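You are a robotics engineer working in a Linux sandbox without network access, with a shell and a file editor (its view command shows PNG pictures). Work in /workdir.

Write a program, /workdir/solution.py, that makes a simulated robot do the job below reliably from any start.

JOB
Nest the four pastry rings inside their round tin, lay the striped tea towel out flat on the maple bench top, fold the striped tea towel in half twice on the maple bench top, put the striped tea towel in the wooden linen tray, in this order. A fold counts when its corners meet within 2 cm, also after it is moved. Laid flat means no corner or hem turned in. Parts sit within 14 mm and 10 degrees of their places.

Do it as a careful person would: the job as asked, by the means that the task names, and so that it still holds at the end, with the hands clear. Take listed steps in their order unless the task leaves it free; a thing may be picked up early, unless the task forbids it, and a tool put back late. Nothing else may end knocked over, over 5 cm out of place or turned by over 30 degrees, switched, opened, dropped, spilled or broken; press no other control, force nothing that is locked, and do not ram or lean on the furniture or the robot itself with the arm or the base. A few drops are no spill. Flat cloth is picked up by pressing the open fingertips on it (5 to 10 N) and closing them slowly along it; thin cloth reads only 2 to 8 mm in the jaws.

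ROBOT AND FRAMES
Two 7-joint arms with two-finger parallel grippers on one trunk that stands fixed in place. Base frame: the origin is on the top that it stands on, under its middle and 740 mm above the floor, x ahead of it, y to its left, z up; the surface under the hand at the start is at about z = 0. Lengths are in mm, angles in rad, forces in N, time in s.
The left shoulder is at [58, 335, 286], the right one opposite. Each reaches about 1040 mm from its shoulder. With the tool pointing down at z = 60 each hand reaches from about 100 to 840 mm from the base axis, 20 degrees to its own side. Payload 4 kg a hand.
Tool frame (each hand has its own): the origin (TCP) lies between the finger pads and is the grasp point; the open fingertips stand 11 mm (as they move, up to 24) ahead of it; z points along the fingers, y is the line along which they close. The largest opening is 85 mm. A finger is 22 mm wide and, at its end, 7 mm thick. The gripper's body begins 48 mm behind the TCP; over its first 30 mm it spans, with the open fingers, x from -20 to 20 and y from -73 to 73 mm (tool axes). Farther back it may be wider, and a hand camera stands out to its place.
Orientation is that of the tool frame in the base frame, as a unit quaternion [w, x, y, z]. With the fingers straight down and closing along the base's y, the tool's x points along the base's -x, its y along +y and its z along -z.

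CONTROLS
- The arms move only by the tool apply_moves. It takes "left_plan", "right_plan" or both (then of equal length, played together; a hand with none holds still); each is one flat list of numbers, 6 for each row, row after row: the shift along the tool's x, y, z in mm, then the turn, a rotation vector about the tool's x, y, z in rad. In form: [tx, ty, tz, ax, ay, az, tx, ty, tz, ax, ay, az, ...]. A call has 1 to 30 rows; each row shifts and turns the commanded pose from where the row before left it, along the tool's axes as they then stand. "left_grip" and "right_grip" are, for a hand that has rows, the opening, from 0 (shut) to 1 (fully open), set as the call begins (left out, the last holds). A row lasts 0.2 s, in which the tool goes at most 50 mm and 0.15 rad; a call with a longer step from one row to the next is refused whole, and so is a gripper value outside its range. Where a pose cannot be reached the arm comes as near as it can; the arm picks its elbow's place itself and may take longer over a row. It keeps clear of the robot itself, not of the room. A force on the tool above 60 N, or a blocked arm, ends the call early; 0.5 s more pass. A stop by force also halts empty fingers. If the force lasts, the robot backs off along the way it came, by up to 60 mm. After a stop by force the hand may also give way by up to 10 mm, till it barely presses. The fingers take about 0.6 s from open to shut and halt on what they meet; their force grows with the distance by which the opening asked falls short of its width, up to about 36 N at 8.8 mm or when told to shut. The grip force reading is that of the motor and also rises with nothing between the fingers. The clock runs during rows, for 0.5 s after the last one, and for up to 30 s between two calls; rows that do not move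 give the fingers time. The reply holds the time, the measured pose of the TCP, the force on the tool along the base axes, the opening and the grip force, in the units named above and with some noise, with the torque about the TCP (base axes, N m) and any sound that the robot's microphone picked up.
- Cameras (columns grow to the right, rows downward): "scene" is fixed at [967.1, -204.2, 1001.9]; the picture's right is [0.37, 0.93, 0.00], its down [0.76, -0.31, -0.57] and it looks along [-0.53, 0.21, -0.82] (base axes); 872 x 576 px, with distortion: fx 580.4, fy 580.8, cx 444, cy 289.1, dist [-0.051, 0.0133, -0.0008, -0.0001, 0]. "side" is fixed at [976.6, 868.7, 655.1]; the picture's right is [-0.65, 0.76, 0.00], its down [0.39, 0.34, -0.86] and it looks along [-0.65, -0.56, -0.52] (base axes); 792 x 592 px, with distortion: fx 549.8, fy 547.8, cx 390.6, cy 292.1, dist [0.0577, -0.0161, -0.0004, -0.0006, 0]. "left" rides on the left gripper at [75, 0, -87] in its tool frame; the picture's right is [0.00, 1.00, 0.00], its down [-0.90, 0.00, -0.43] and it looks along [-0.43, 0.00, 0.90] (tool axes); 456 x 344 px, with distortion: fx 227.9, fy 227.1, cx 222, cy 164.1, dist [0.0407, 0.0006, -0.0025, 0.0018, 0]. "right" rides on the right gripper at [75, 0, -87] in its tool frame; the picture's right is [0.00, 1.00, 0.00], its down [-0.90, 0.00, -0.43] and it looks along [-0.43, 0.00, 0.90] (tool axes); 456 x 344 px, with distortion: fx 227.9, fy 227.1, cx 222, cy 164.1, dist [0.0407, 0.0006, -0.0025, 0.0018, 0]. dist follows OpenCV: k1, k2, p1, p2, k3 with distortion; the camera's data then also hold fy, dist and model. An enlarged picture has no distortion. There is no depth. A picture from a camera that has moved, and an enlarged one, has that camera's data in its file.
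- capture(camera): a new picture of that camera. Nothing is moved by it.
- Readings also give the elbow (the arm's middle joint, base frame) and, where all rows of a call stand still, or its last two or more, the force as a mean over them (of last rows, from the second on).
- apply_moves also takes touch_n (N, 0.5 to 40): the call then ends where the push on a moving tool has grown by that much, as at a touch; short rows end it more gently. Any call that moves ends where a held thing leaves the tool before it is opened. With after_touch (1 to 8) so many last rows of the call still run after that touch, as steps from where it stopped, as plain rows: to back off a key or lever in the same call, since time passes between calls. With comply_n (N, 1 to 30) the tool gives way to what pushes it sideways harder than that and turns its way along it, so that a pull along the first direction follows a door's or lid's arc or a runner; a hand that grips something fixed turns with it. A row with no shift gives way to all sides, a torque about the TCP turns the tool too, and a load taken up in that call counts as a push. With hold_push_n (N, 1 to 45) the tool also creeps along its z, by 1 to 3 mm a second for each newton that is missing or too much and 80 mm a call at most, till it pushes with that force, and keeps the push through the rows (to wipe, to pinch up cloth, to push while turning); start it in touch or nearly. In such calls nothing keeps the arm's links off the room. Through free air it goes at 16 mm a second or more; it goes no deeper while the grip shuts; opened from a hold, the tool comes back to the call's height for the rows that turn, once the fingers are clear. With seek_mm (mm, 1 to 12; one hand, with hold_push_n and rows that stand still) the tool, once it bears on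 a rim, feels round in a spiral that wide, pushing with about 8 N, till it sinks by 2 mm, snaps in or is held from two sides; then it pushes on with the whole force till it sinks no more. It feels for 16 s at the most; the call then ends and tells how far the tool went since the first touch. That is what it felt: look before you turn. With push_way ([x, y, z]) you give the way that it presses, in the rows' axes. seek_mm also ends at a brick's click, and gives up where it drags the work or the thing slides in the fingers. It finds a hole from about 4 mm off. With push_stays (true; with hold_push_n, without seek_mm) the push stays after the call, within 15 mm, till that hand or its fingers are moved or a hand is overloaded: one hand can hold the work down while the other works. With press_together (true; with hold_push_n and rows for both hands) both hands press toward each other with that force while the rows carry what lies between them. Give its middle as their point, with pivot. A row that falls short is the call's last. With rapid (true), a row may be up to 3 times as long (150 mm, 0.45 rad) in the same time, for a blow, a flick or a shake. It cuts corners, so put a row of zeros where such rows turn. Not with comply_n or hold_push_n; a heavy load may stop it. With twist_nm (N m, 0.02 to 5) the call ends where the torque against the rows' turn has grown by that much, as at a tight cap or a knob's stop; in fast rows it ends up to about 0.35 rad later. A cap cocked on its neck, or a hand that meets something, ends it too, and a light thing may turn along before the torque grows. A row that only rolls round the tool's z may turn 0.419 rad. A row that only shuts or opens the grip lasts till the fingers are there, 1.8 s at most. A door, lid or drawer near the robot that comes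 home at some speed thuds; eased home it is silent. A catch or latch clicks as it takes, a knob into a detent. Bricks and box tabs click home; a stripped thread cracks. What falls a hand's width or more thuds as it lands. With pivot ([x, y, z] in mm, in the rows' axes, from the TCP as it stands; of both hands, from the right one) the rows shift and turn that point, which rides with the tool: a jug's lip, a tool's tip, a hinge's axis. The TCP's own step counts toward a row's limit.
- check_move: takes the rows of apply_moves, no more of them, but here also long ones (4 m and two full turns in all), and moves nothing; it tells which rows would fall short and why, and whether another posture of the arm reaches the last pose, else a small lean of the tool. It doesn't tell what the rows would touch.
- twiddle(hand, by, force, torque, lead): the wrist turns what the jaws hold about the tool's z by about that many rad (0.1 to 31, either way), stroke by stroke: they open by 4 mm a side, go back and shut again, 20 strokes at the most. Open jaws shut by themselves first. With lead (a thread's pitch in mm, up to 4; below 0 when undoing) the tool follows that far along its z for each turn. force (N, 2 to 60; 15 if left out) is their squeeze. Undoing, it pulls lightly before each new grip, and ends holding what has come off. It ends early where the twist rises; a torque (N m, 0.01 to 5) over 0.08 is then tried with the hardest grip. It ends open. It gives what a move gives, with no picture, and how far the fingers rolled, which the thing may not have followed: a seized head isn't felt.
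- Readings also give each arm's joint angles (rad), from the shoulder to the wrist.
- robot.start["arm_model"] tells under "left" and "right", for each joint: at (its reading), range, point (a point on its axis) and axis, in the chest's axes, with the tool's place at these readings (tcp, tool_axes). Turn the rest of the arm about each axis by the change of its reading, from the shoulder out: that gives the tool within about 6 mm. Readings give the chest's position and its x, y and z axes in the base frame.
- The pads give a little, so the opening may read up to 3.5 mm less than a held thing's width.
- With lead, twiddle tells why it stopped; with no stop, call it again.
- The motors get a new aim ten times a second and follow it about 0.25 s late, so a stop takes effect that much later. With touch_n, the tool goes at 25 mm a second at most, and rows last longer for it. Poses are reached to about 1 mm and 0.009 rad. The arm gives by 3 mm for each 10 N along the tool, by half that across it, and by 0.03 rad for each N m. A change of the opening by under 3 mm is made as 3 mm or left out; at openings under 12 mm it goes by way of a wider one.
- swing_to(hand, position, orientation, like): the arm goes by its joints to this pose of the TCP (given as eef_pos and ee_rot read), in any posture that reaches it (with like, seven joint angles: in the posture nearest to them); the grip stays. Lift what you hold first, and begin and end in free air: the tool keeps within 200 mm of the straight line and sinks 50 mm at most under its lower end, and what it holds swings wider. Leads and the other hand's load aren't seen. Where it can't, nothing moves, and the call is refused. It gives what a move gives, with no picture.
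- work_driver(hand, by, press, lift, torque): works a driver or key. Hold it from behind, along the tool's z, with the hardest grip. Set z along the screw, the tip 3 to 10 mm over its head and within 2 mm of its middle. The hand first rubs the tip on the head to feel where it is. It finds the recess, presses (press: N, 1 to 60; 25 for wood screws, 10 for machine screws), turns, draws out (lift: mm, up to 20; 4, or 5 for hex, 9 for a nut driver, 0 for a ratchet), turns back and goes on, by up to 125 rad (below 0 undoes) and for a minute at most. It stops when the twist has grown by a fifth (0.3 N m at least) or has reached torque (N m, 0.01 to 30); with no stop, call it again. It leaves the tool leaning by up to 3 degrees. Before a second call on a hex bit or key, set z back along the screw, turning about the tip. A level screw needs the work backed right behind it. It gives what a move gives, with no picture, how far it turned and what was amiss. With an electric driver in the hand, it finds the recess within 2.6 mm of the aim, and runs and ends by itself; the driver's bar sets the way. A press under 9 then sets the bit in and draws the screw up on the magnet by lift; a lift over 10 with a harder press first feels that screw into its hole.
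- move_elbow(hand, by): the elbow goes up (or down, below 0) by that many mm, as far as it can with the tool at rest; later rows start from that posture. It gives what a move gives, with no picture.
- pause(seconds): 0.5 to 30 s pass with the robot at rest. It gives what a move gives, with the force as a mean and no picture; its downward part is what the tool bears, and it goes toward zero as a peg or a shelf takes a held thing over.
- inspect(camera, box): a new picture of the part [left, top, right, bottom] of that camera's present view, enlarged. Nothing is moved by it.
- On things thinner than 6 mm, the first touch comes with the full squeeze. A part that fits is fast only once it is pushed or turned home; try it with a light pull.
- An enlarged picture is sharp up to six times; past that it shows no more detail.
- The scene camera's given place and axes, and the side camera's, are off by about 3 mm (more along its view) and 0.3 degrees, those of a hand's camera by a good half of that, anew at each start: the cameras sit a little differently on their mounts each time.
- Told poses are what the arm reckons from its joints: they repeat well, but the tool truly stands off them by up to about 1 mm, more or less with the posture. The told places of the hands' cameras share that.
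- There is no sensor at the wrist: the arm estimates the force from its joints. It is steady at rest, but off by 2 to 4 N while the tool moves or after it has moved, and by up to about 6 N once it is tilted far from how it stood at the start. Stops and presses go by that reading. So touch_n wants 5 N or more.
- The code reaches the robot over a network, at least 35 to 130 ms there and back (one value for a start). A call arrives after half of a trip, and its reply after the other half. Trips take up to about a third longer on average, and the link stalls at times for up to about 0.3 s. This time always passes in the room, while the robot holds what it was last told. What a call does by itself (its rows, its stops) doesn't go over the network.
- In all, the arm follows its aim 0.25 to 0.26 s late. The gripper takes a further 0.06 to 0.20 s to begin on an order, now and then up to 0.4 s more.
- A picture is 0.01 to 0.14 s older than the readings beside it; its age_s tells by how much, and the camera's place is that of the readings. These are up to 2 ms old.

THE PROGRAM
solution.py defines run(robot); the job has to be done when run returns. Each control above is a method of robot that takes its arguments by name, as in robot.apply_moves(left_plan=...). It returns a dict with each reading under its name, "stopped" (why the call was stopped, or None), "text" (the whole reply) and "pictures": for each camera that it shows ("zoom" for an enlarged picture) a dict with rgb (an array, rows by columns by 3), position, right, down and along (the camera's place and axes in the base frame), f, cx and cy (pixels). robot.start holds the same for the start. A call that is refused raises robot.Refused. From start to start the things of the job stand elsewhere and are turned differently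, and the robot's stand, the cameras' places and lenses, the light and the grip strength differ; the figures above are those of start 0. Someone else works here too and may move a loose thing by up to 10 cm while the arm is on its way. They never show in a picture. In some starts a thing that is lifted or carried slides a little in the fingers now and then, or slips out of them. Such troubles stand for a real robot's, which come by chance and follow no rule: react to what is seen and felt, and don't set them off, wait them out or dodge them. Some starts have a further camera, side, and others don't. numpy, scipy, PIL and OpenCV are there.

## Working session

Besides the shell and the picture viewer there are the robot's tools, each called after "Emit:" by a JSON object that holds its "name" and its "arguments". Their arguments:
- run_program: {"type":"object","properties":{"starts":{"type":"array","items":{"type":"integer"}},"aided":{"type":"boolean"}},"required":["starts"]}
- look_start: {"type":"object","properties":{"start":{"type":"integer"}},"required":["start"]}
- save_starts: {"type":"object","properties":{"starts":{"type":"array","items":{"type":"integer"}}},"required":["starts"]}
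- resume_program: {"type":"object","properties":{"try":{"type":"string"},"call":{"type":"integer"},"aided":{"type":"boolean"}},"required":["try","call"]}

Start 0 reads:
t: 0.0
left_eef_pos: [428.5, 618.3, 286.4]
left_ee_rot: [0.0, 0.001, 1.0, 0.0]
left_ft_force: [0.0, 0.0, 0.0]
left_moment: [0.0, 0.0, 0.0]
left_grip_width: 85.3
left_grasp_force: 0.2
left_joint angles: [-0.463, 0.401, 0.309, 1.429, -0.122, 1.328, -2.363]
left_elbow: [207.0, 408.8, 672.2]
right_eef_pos: [375.5, 19.6, 275.6]
right_ee_rot: [0.0, 0.0, 1.0, 0.0]
right_ft_force: [0.0, 0.0, 0.0]
right_moment: [0.0, 0.0, 0.0]
right_grip_width: 85.3
right_grasp_force: 0.1
right_joint angles: [0.836, 0.412, 0.003, 1.435, -0.002, 1.295, 2.309]
right_elbow: [177.0, -207.8, 670.9]
chest position: [0.0, -0.0, 285.9]
chest axes: [[1.0, -0.0002, 0.0], [0.0002, 1.0, 0.0], [0.0, 0.0, 1.0]]
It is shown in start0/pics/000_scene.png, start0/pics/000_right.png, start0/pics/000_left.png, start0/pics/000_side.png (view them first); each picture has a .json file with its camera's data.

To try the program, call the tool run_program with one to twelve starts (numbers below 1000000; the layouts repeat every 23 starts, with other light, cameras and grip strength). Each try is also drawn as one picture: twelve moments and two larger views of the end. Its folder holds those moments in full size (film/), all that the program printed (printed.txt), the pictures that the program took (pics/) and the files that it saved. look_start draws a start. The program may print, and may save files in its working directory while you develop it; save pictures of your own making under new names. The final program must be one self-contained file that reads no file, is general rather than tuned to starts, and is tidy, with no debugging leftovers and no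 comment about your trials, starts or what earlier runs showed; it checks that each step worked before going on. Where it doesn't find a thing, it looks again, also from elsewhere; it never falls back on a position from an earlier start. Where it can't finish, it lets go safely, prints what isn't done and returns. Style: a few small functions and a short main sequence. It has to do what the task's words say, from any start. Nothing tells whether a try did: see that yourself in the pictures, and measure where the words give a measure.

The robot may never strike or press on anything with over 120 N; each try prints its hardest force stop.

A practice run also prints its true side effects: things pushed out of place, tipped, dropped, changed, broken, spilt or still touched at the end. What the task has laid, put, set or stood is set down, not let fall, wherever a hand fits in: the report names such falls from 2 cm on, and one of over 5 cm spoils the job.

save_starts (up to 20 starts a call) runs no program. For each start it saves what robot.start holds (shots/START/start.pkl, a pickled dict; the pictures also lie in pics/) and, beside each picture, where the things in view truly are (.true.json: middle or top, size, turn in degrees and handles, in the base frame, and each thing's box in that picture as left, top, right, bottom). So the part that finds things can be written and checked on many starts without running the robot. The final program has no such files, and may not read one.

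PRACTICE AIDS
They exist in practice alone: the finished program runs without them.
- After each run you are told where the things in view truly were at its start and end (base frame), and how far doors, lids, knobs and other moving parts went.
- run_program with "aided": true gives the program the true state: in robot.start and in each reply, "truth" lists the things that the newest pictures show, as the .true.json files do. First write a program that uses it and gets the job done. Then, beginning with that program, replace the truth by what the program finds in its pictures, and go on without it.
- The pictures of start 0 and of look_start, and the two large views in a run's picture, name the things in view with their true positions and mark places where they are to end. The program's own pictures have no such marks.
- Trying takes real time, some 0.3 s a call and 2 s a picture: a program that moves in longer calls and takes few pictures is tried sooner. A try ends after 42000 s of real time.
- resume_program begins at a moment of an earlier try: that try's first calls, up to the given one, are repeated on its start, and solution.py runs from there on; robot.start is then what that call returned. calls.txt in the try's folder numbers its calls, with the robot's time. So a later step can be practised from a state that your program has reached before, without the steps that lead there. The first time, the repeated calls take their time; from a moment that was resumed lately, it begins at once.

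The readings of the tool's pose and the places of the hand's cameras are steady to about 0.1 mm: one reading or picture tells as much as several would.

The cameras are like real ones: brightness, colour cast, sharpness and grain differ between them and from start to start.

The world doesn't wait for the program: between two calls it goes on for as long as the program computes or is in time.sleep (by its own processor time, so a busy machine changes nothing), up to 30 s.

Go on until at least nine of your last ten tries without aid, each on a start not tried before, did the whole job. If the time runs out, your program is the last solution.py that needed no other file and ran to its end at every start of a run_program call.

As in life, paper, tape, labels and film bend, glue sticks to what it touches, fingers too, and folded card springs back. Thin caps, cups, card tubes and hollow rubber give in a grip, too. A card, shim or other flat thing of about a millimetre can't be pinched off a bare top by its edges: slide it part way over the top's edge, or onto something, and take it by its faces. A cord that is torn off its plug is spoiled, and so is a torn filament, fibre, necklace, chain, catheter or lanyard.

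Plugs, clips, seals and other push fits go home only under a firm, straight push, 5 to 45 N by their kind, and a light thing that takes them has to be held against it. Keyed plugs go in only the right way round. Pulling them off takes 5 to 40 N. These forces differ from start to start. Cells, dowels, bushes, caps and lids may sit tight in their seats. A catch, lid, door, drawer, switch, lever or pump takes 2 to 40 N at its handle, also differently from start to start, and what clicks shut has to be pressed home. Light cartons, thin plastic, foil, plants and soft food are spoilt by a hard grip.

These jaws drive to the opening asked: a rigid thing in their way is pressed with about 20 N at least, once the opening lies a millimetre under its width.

```bash
cd /workdir; ls -laR . | head -50; cat start0/pics/000_scene.json; nproc; free -g; python3 -c "import cv2, scipy, numpy; print(cv2.__version__, scipy.__version__, numpy.__version__)"; pip list 2>/dev/null
```

```text
.:
total 16
drwxr-xr-x  4 agent agent 4096 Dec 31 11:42 .
drwxr-xr-x 22 root  root  4096 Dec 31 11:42 ..
drwxr-xr-x  2 agent agent 4096 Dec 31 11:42 pics
drwxr-xr-x  3 agent agent 4096 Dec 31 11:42 start0

./pics:
total 8
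drwxr-xr-x 2 agent agent 4096 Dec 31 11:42 .
drwxr-xr-x 4 agent agent 4096 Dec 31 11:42 ..

./start0:
total 12
drwxr-xr-x 3 agent agent 4096 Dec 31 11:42 .
drwxr-xr-x 4 agent agent 4096 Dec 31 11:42 ..
drwxr-xr-x 2 agent agent 4096 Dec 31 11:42 pics

./start0/pics:
total 1696
drwxr-xr-x 2 agent agent   4096 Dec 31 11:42 .
drwxr-xr-x 3 agent agent   4096 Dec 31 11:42 ..
-rw-r--r-- 1 agent agent    270 Jan  1  1970 000_left.json
-rw-r--r-- 1 agent agent 233055 Jan  1  1970 000_left.png
-rw-r--r-- 1 agent agent    271 Jan  1  1970 000_right.json
-rw-r--r-- 1 agent agent 208572 Jan  1  1970 000_right.png
-rw-r--r-- 1 agent agent    275 Jan  1  1970 000_scene.json
-rw-r--r-- 1 agent agent 691917 Jan  1  1970 000_scene.png
-rw-r--r-- 1 agent agent    273 Jan  1  1970 000_side.json
-rw-r--r-- 1 agent agent 577117 Jan  1  1970 000_side.png
{"position": [967.1, -204.2, 1001.9], "right": [0.3723, 0.9281, 0.0], "down": [0.7618, -0.3056, -0.5712], "along": [-0.5301, 0.2127, -0.8208], "f": 580.4, "cx": 444.0, "cy": 289.1, "fy": 580.8, "dist": [-0.051, 0.0133, -0.0008, -0.0001, 0], "model": "radial", "age_s": 0.028}2
               total        used        free      shared  buff/cache   available
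Mem:               3           0           3           0           0           3
Swap:              0           0           0
4.12.0 1.16.1 2.3.5
```

View /workdir/start0/pics/000_scene.png

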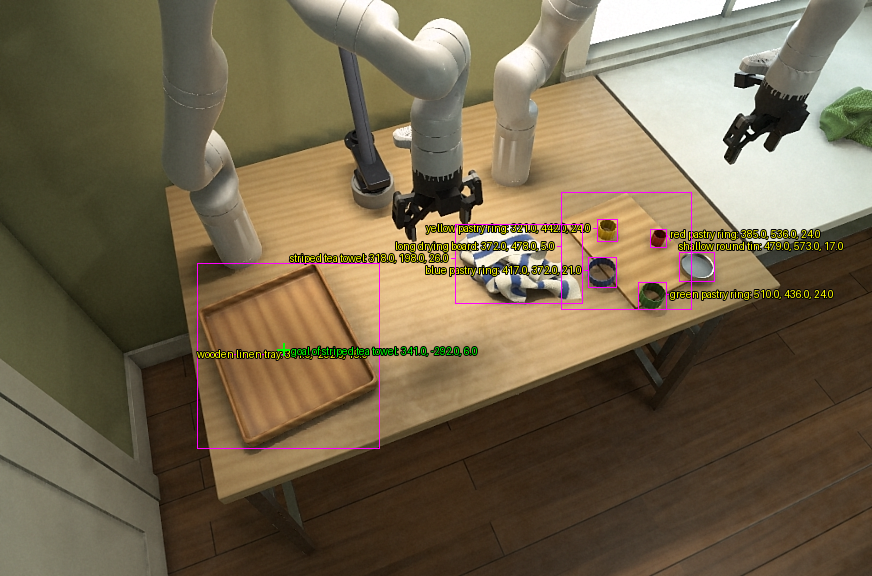

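View /workdir/start0/pics/000_side.png

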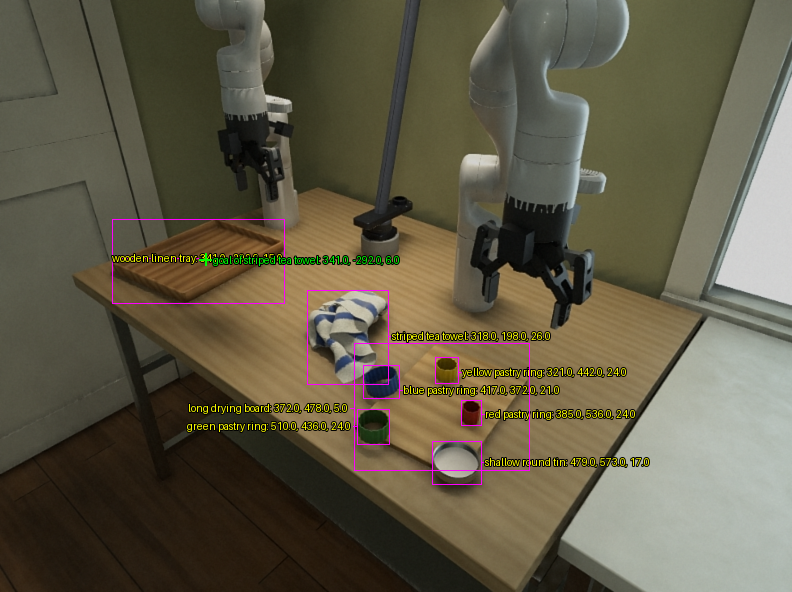

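View /workdir/start0/pics/000_left.png

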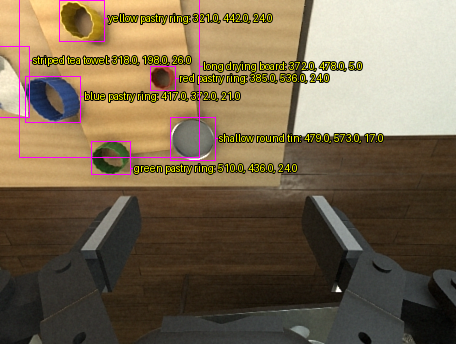

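View /workdir/start0/pics/000_right.png

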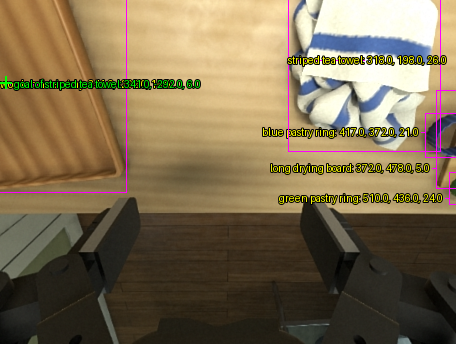

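Emit:
{"name": "save_starts", "arguments": {"starts": [0,1,2,3,4,5,6,7,8,9,10,11,12,13,14,15,16,17,18,19]}}

```text
shots/0: start.pkl, pics/000_scene.true.json, pics/000_right.true.json, pics/000_left.true.json, pics/000_side.true.json
shots/1: start.pkl, pics/000_scene.true.json, pics/000_right.true.json, pics/000_left.true.json, pics/000_side.true.json
shots/2: start.pkl, pics/000_scene.true.json, pics/000_right.true.json, pics/000_left.true.json, pics/000_side.true.json
shots/3: start.pkl, pics/000_scene.true.json, pics/000_right.true.json, pics/000_left.true.json, pics/000_side.true.json
shots/4: start.pkl, pics/000_scene.true.json, pics/000_right.true.json, pics/000_left.true.json, pics/000_side.true.json
shots/5: start.pkl, pics/000_scene.true.json, pics/000_right.true.json, pics/000_left.true.json, pics/000_side.true.json
shots/6: start.pkl, pics/000_scene.true.json, pics/000_right.true.json, pics/000_left.true.json, pics/000_side.true.json
shots/7: start.pkl, pics/000_scene.true.json, pics/000_right.true.json, pics/000_left.true.json, pics/000_side.true.json
shots/8: start.pkl, pics/000_scene.true.json, pics/000_right.true.json, pics/000_left.true.json, pics/000_side.true.json
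shots/9: start.pkl, pics/000_scene.true.json, pics/000_right.true.json, pics/000_left.true.json, pics/000_side.true.json
shots/10: start.pkl, pics/000_scene.true.json, pics/000_right.true.json, pics/000_left.true.json, pics/000_side.true.json
shots/11: start.pkl, pics/000_scene.true.json, pics/000_right.true.json, pics/000_left.true.json, pics/000_side.true.json
shots/12: start.pkl, pics/000_scene.true.json, pics/000_right.true.json, pics/000_left.true.json, pics/000_side.true.json
shots/13: start.pkl, pics/000_scene.true.json, pics/000_right.true.json, pics/000_left.true.json, pics/000_side.true.json
shots/14: start.pkl, pics/000_scene.true.json, pics/000_right.true.json, pics/000_left.true.json, pics/000_side.true.json
shots/15: start.pkl, pics/000_scene.true.json, pics/000_right.true.json, pics/000_left.true.json, pics/000_side.true.json
shots/16: start.pkl, pics/000_scene.true.json, pics/000_right.true.json, pics/000_left.true.json, pics/000_side.true.json
shots/17: start.pkl, pics/000_scene.true.json, pics/000_right.true.json, pics/000_left.true.json, pics/000_side.true.json
shots/18: start.pkl, pics/000_scene.true.json, pics/000_right.true.json, pics/000_left.true.json, pics/000_side.true.json
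shots/19: start.pkl, pics/000_scene.true.json, pics/000_right.true.json, pics/000_left.true.json, pics/000_side.true.json
```

Emit:
{"name": "save_starts", "arguments": {"starts": [20,21,22,23,24,25,26,27,28,29,30,31,32,33,34,35,36,37,38,39]}}

```text
shots/20: start.pkl, pics/000_scene.true.json, pics/000_right.true.json, pics/000_left.true.json, pics/000_side.true.json
shots/21: start.pkl, pics/000_scene.true.json, pics/000_right.true.json, pics/000_left.true.json, pics/000_side.true.json
shots/22: start.pkl, pics/000_scene.true.json, pics/000_right.true.json, pics/000_left.true.json, pics/000_side.true.json
shots/23: start.pkl, pics/000_scene.true.json, pics/000_right.true.json, pics/000_left.true.json, pics/000_side.true.json
shots/24: start.pkl, pics/000_scene.true.json, pics/000_right.true.json, pics/000_left.true.json, pics/000_side.true.json
shots/25: start.pkl, pics/000_scene.true.json, pics/000_right.true.json, pics/000_left.true.json, pics/000_side.true.json
shots/26: start.pkl, pics/000_scene.true.json, pics/000_right.true.json, pics/000_left.true.json, pics/000_side.true.json
shots/27: start.pkl, pics/000_scene.true.json, pics/000_right.true.json, pics/000_left.true.json, pics/000_side.true.json
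shots/28: start.pkl, pics/000_scene.true.json, pics/000_right.true.json, pics/000_left.true.json, pics/000_side.true.json
shots/29: start.pkl, pics/000_scene.true.json, pics/000_right.true.json, pics/000_left.true.json, pics/000_side.true.json
shots/30: start.pkl, pics/000_scene.true.json, pics/000_right.true.json, pics/000_left.true.json, pics/000_side.true.json
shots/31: start.pkl, pics/000_scene.true.json, pics/000_right.true.json, pics/000_left.true.json, pics/000_side.true.json
shots/32: start.pkl, pics/000_scene.true.json, pics/000_right.true.json, pics/000_left.true.json, pics/000_side.true.json
shots/33: start.pkl, pics/000_scene.true.json, pics/000_right.true.json, pics/000_left.true.json, pics/000_side.true.json
shots/34: start.pkl, pics/000_scene.true.json, pics/000_right.true.json, pics/000_left.true.json, pics/000_side.true.json
shots/35: start.pkl, pics/000_scene.true.json, pics/000_right.true.json, pics/000_left.true.json, pics/000_side.true.json
shots/36: start.pkl, pics/000_scene.true.json, pics/000_right.true.json, pics/000_left.true.json, pics/000_side.true.json
shots/37: start.pkl, pics/000_scene.true.json, pics/000_right.true.json, pics/000_left.true.json, pics/000_side.true.json
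shots/38: start.pkl, pics/000_scene.true.json, pics/000_right.true.json, pics/000_left.true.json, pics/000_side.true.json
shots/39: start.pkl, pics/000_scene.true.json, pics/000_right.true.json, pics/000_left.true.json, pics/000_side.true.json
```

```bash
cd /workdir; ls shots/0 shots/0/pics; cat shots/0/pics/000_scene.true.json; echo; python3 -c "
import pickle
d=pickle.load(open('shots/0/start.pkl','rb'))
for k,v in d.items():
    if k=='pictures':
        for c,p in v.items(): print(c,{a:(b if a!='rgb' else b.shape) for a,b in p.items()})
    else: print(k,':',v)
"
```

```text
shots/0:
pics
start.pkl

shots/0/pics:
000_left.json
000_left.png
000_left.true.json
000_right.json
000_right.png
000_right.true.json
000_scene.json
000_scene.png
000_scene.true.json
000_side.json
000_side.png
000_side.true.json
{"time_s": 0.0, "things": [{"name": "shallow round tin", "centre": [479.0, 573.0, 17.0], "size": [72.0, 72.0, 14.0], "yaw": -174.0, "tilt": 0, "foot_top_z": [10.0, 24.0], "box": [679, 252, 714, 281]}, {"name": "red pastry ring", "centre": [385.0, 536.0, 24.0], "size": [30.0, 30.0, 28.0], "yaw": 173.0, "tilt": 0, "foot_top_z": [10.0, 38.0], "box": [650, 229, 666, 247]}, {"name": "yellow pastry ring", "centre": [321.0, 442.0, 24.0], "size": [40.0, 40.0, 28.0], "yaw": -51.0, "tilt": 0, "foot_top_z": [10.0, 38.0], "box": [597, 219, 617, 241]}, {"name": "green pastry ring", "centre": [510.0, 436.0, 24.0], "size": [50.0, 50.0, 28.0], "yaw": 55.0, "tilt": 0, "foot_top_z": [10.0, 38.0], "box": [638, 282, 666, 309]}, {"name": "blue pastry ring", "centre": [417.0, 372.0, 21.0], "size": [60.0, 60.0, 28.0], "yaw": 25.0, "tilt": 14, "foot_top_z": [-2.0, 43.0], "box": [588, 257, 616, 287]}, {"name": "striped tea towel", "centre": [318.0, 198.0, 26.0], "corners": [[450.0, 309.0, 1.0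], [422.0, 319.0, 2.0], [211.0, 177.0, 6.0], [217.0, 121.0, 1.0]], "top_z": 70.0, "own_corners": [[311.0, 229.0, 1.0], [217.0, 121.0, 1.0], [327.0, 126.0, 35.0], [450.0, 309.0, 1.0]], "lies_open": 0.2, "box": [455, 224, 582, 303]}, {"name": "maple bench top", "top": [182.0, 130.0, 0.0], "size": [1190.0, 790.0], "yaw": 90.0}, {"name": "wooden linen tray", "top": [341.0, -292.0, 6.0], "size": [244.0, 304.0], "yaw": 97.0}, {"name": "long drying board", "centre": [372.0, 478.0, 5.0], "size": [190.0, 270.0, 10.0], "yaw": 96.0, "tilt": 0, "foot_top_z": [0.0, 10.0], "box": [561, 192, 691, 309]}, {"name": "wooden linen tray", "centre": [341.0, -292.0, 15.0], "size": [260.0, 320.0, 30.0], "yaw": 97.0, "tilt": 0, "foot_top_z": [0.0, 30.0], "box": [197, 263, 379, 448]}]}
stopped : None
text : t: 0.0
left_eef_pos: [428.5, 618.3, 286.4]
left_ee_rot: [0.0, 0.001, 1.0, 0.0]
left_ft_force: [0.0, 0.0, 0.0]
left_moment: [0.0, 0.0, 0.0]
left_grip_width: 85.3
left_grasp_force: 0.2
left_joint angles: [-0.463, 0.401, 0.309, 1.429, -0.122, 1.328, -2.363]
left_elbow: [207.0, 408.8, 672.2]
right_eef_pos: [375.5, 19.6, 275.6]
right_ee_rot: [0.0, 0.0, 1.0, 0.0]
right_ft_force: [0.0, 0.0, 0.0]
right_moment: [0.0, 0.0, 0.0]
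right_grip_width: 85.3
right_grasp_force: 0.1
right_joint angles: [0.836, 0.412, 0.003, 1.435, -0.002, 1.295, 2.309]
right_elbow: [177.0, -207.8, 670.9]
chest position: [0.0, -0.0, 285.9]
chest axes: [[1.0, -0.0002, 0.0], [0.0002, 1.0, 0.0], [0.0, 0.0, 1.0]]
t : 0.0
left_eef_pos : [428.5, 618.3, 286.4]
left_ee_rot : [0.0, 0.001, 1.0, 0.0]
left_ft_force : [0.0, 0.0, 0.0]
left_moment : [0.0, 0.0, 0.0]
left_grip_width : 85.3
left_grasp_force : 0.2
left_joint angles : [-0.463, 0.401, 0.309, 1.429, -0.122, 1.328, -2.363]
left_elbow : [207.0, 408.8, 672.2]
right_eef_pos : [375.5, 19.6, 275.6]
right_ee_rot : [0.0, 0.0, 1.0, 0.0]
right_ft_force : [0.0, 0.0, 0.0]
right_moment : [0.0, 0.0, 0.0]
right_grip_width : 85.3
right_grasp_force : 0.1
right_joint angles : [0.836, 0.412, 0.003, 1.435, -0.002, 1.295, 2.309]
right_elbow : [177.0, -207.8, 670.9]
chest position : [0.0, -0.0, 285.9]
chest axes : [[1.0, -0.0002, 0.0], [0.0002, 1.0, 0.0], [0.0, 0.0, 1.0]]
scene {'position': array([ 967.1, -204.2, 1001.9]), 'right': array([0.3723, 0.9281, 0.    ]), 'down': array([ 0.7618, -0.3056, -0.5712]), 'along': array([-0.5301,  0.2127, -0.8208]), 'f': 580.4, 'cx': 444.0, 'cy': 289.1, 'fy': 580.8, 'dist': array([-0.051 ,  0.0133, -0.0008, -0.0001,  0.    ]), 'model': 'radial', 'age_s': 0.028, 'rgb': (576, 872, 3)}
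right {'position': array([299.4,  19.2, 363.1]), 'right': array([-2.e-04,  1.e+00, -2.e-04]), 'down': array([9.031e-01, 3.000e-04, 4.296e-01]), 'along': array([ 4.296e-01, -1.000e-04, -9.031e-01]), 'f': 227.9, 'cx': 222.0, 'cy': 164.1, 'fy': 227.1, 'dist': array([ 0.0407,  0.0006, -0.0025,  0.0018,  0.    ]), 'model': 'radial', 'age_s': 0.015, 'rgb': (344, 456, 3)}
left {'position': array([353. , 618.6, 373.1]), 'right': array([ 5.e-04,  1.e+00, -2.e-04]), 'down': array([ 9.030e-01, -5.000e-04,  4.296e-01]), 'along': array([ 4.296e-01, -4.000e-04, -9.030e-01]), 'f': 227.9, 'cx': 222.0, 'cy': 164.1, 'fy': 227.1, 'dist': array([ 0.0407,  0.0006, -0.0025,  0.0018,  0.    ]), 'model': 'radial', 'age_s': 0.024, 'rgb': (344, 456, 3)}
side {'position': array([976.6, 868.7, 655.1]), 'right': array([-0.6511,  0.759 ,  0.    ]), 'down': array([ 0.391 ,  0.3354, -0.8571]), 'along': array([-0.6505, -0.5581, -0.5152]), 'f': 549.8, 'cx': 390.6, 'cy': 292.1, 'fy': 547.8, 'dist': array([ 0.0577, -0.0161, -0.0004, -0.0006,  0.    ]), 'model': 'radial', 'age_s': 0.048, 'rgb': (592, 792, 3)}
arm_model : {'left': {'at': [-0.46234, 0.40212, 0.30823, 1.43012, -0.1227, 1.32872, -2.3637], 'range': [[-3.05433, 3.05433], [-2.19911, 2.19911], [-3.05433, 3.05433], [0.03491, 2.53073], [-3.05433, 3.05433], [-2.04204, 2.04204], [-3.05433, 3.05433]], 'point': [[60.0, 330.0, -128.3], [57.6, 334.8, 0.0], [128.4, 377.2, 193.6], [206.4, 409.3, 386.5], [355.0, 546.6, 335.6], [428.4, 618.5, 310.2], [428.5, 618.3, 142.7]], 'axis': [[0.0, 0.0, -1.0], [-0.4461, 0.895, 0.0], [0.3503, 0.1746, 0.9202], [-0.675, 0.7282, 0.1187], [0.6921, 0.6806, -0.2403], [-0.7012, 0.713, -0.0001], [-0.0003, -0.0004, -1.0]], 'slides': [False, False, False, False, False, False, False], 'tcp': [428.5, 618.3, 0.7], 'tool_axes': [[-1.0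, 0.0008, 0.0003], [0.0008, 1.0, -0.0004], [-0.0003, -0.0004, -1.0]]}, 'right': {'at': [0.83654, 0.41277, 0.00401, 1.43484, -0.00209, 1.29469, 2.30907], 'range': [[-3.05433, 3.05433], [-2.19911, 2.19911], [-3.05433, 3.05433], [0.03491, 2.53073], [-3.05433, 3.05433], [-2.04204, 2.04204], [-3.05433, 3.05433]], 'point': [[60.0, -330.0, -128.3], [64.0, -333.6, 0.0], [125.3, -275.2, 192.8], [177.1, -208.3, 385.5], [307.3, -55.7, 328.5], [375.8, 19.7, 299.6], [375.5, 19.8, 132.1]], 'axis': [[0.0, 0.0, 1.0], [-0.7423, 0.67, 0.0], [-0.2687, -0.2977, -0.916], [-0.7399, 0.6727, -0.0016], [-0.6474, -0.7115, 0.2732], [-0.7395, 0.6731, 0.0004], [0.0006, 0.0002, 1.0]], 'slides': [False, False, False, False, False, False, False], 'tcp': [375.4, 19.8, -9.9], 'tool_axes': [[-1.0, 0.0001, 0.0007], [0.0001, 1.0, -0.0002], [-0.0006, -0.0002, -1.0]]}}
```

```bash
cd /workdir; mkdir -p dev v; cat > dev/mont.py <<'E'
import cv2, numpy as np, sys
def mont(ims, cols, out, scale=1.0, labels=None):
    ims=[cv2.imread(i) if isinstance(i,str) else i for i in ims]
    ims=[cv2.resize(i,None,fx=scale,fy=scale,interpolation=cv2.INTER_AREA if scale<1 else cv2.INTER_CUBIC) for i in ims]
    h=max(i.shape[0] for i in ims); w=max(i.shape[1] for i in ims)
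    rows=(len(ims)+cols-1)//cols
    M=np.zeros((rows*h,cols*w,3),np.uint8)
    for k,i in enumerate(ims):
        if i.ndim==2: i=cv2.cvtColor(i,cv2.COLOR_GRAY2BGR)
        i=i.copy()
        if labels: cv2.putText(i,str(labels[k]),(5,20),0,0.6,(0,255,255),2)
        M[k//cols*h:k//cols*h+i.shape[0],k%cols*w:k%cols*w+i.shape[1]]=i
    cv2.imwrite(out,M)
E
cd dev; python3 -c "
from mont import *
for a in (0,1):
    r=range(a*12,a*12+12)
    mont([f'../shots/{i}/pics/000_scene.png' for i in r],3,f'../v/m{a}.jpg',0.75,list(r))
"
```

```text
(no output)
```

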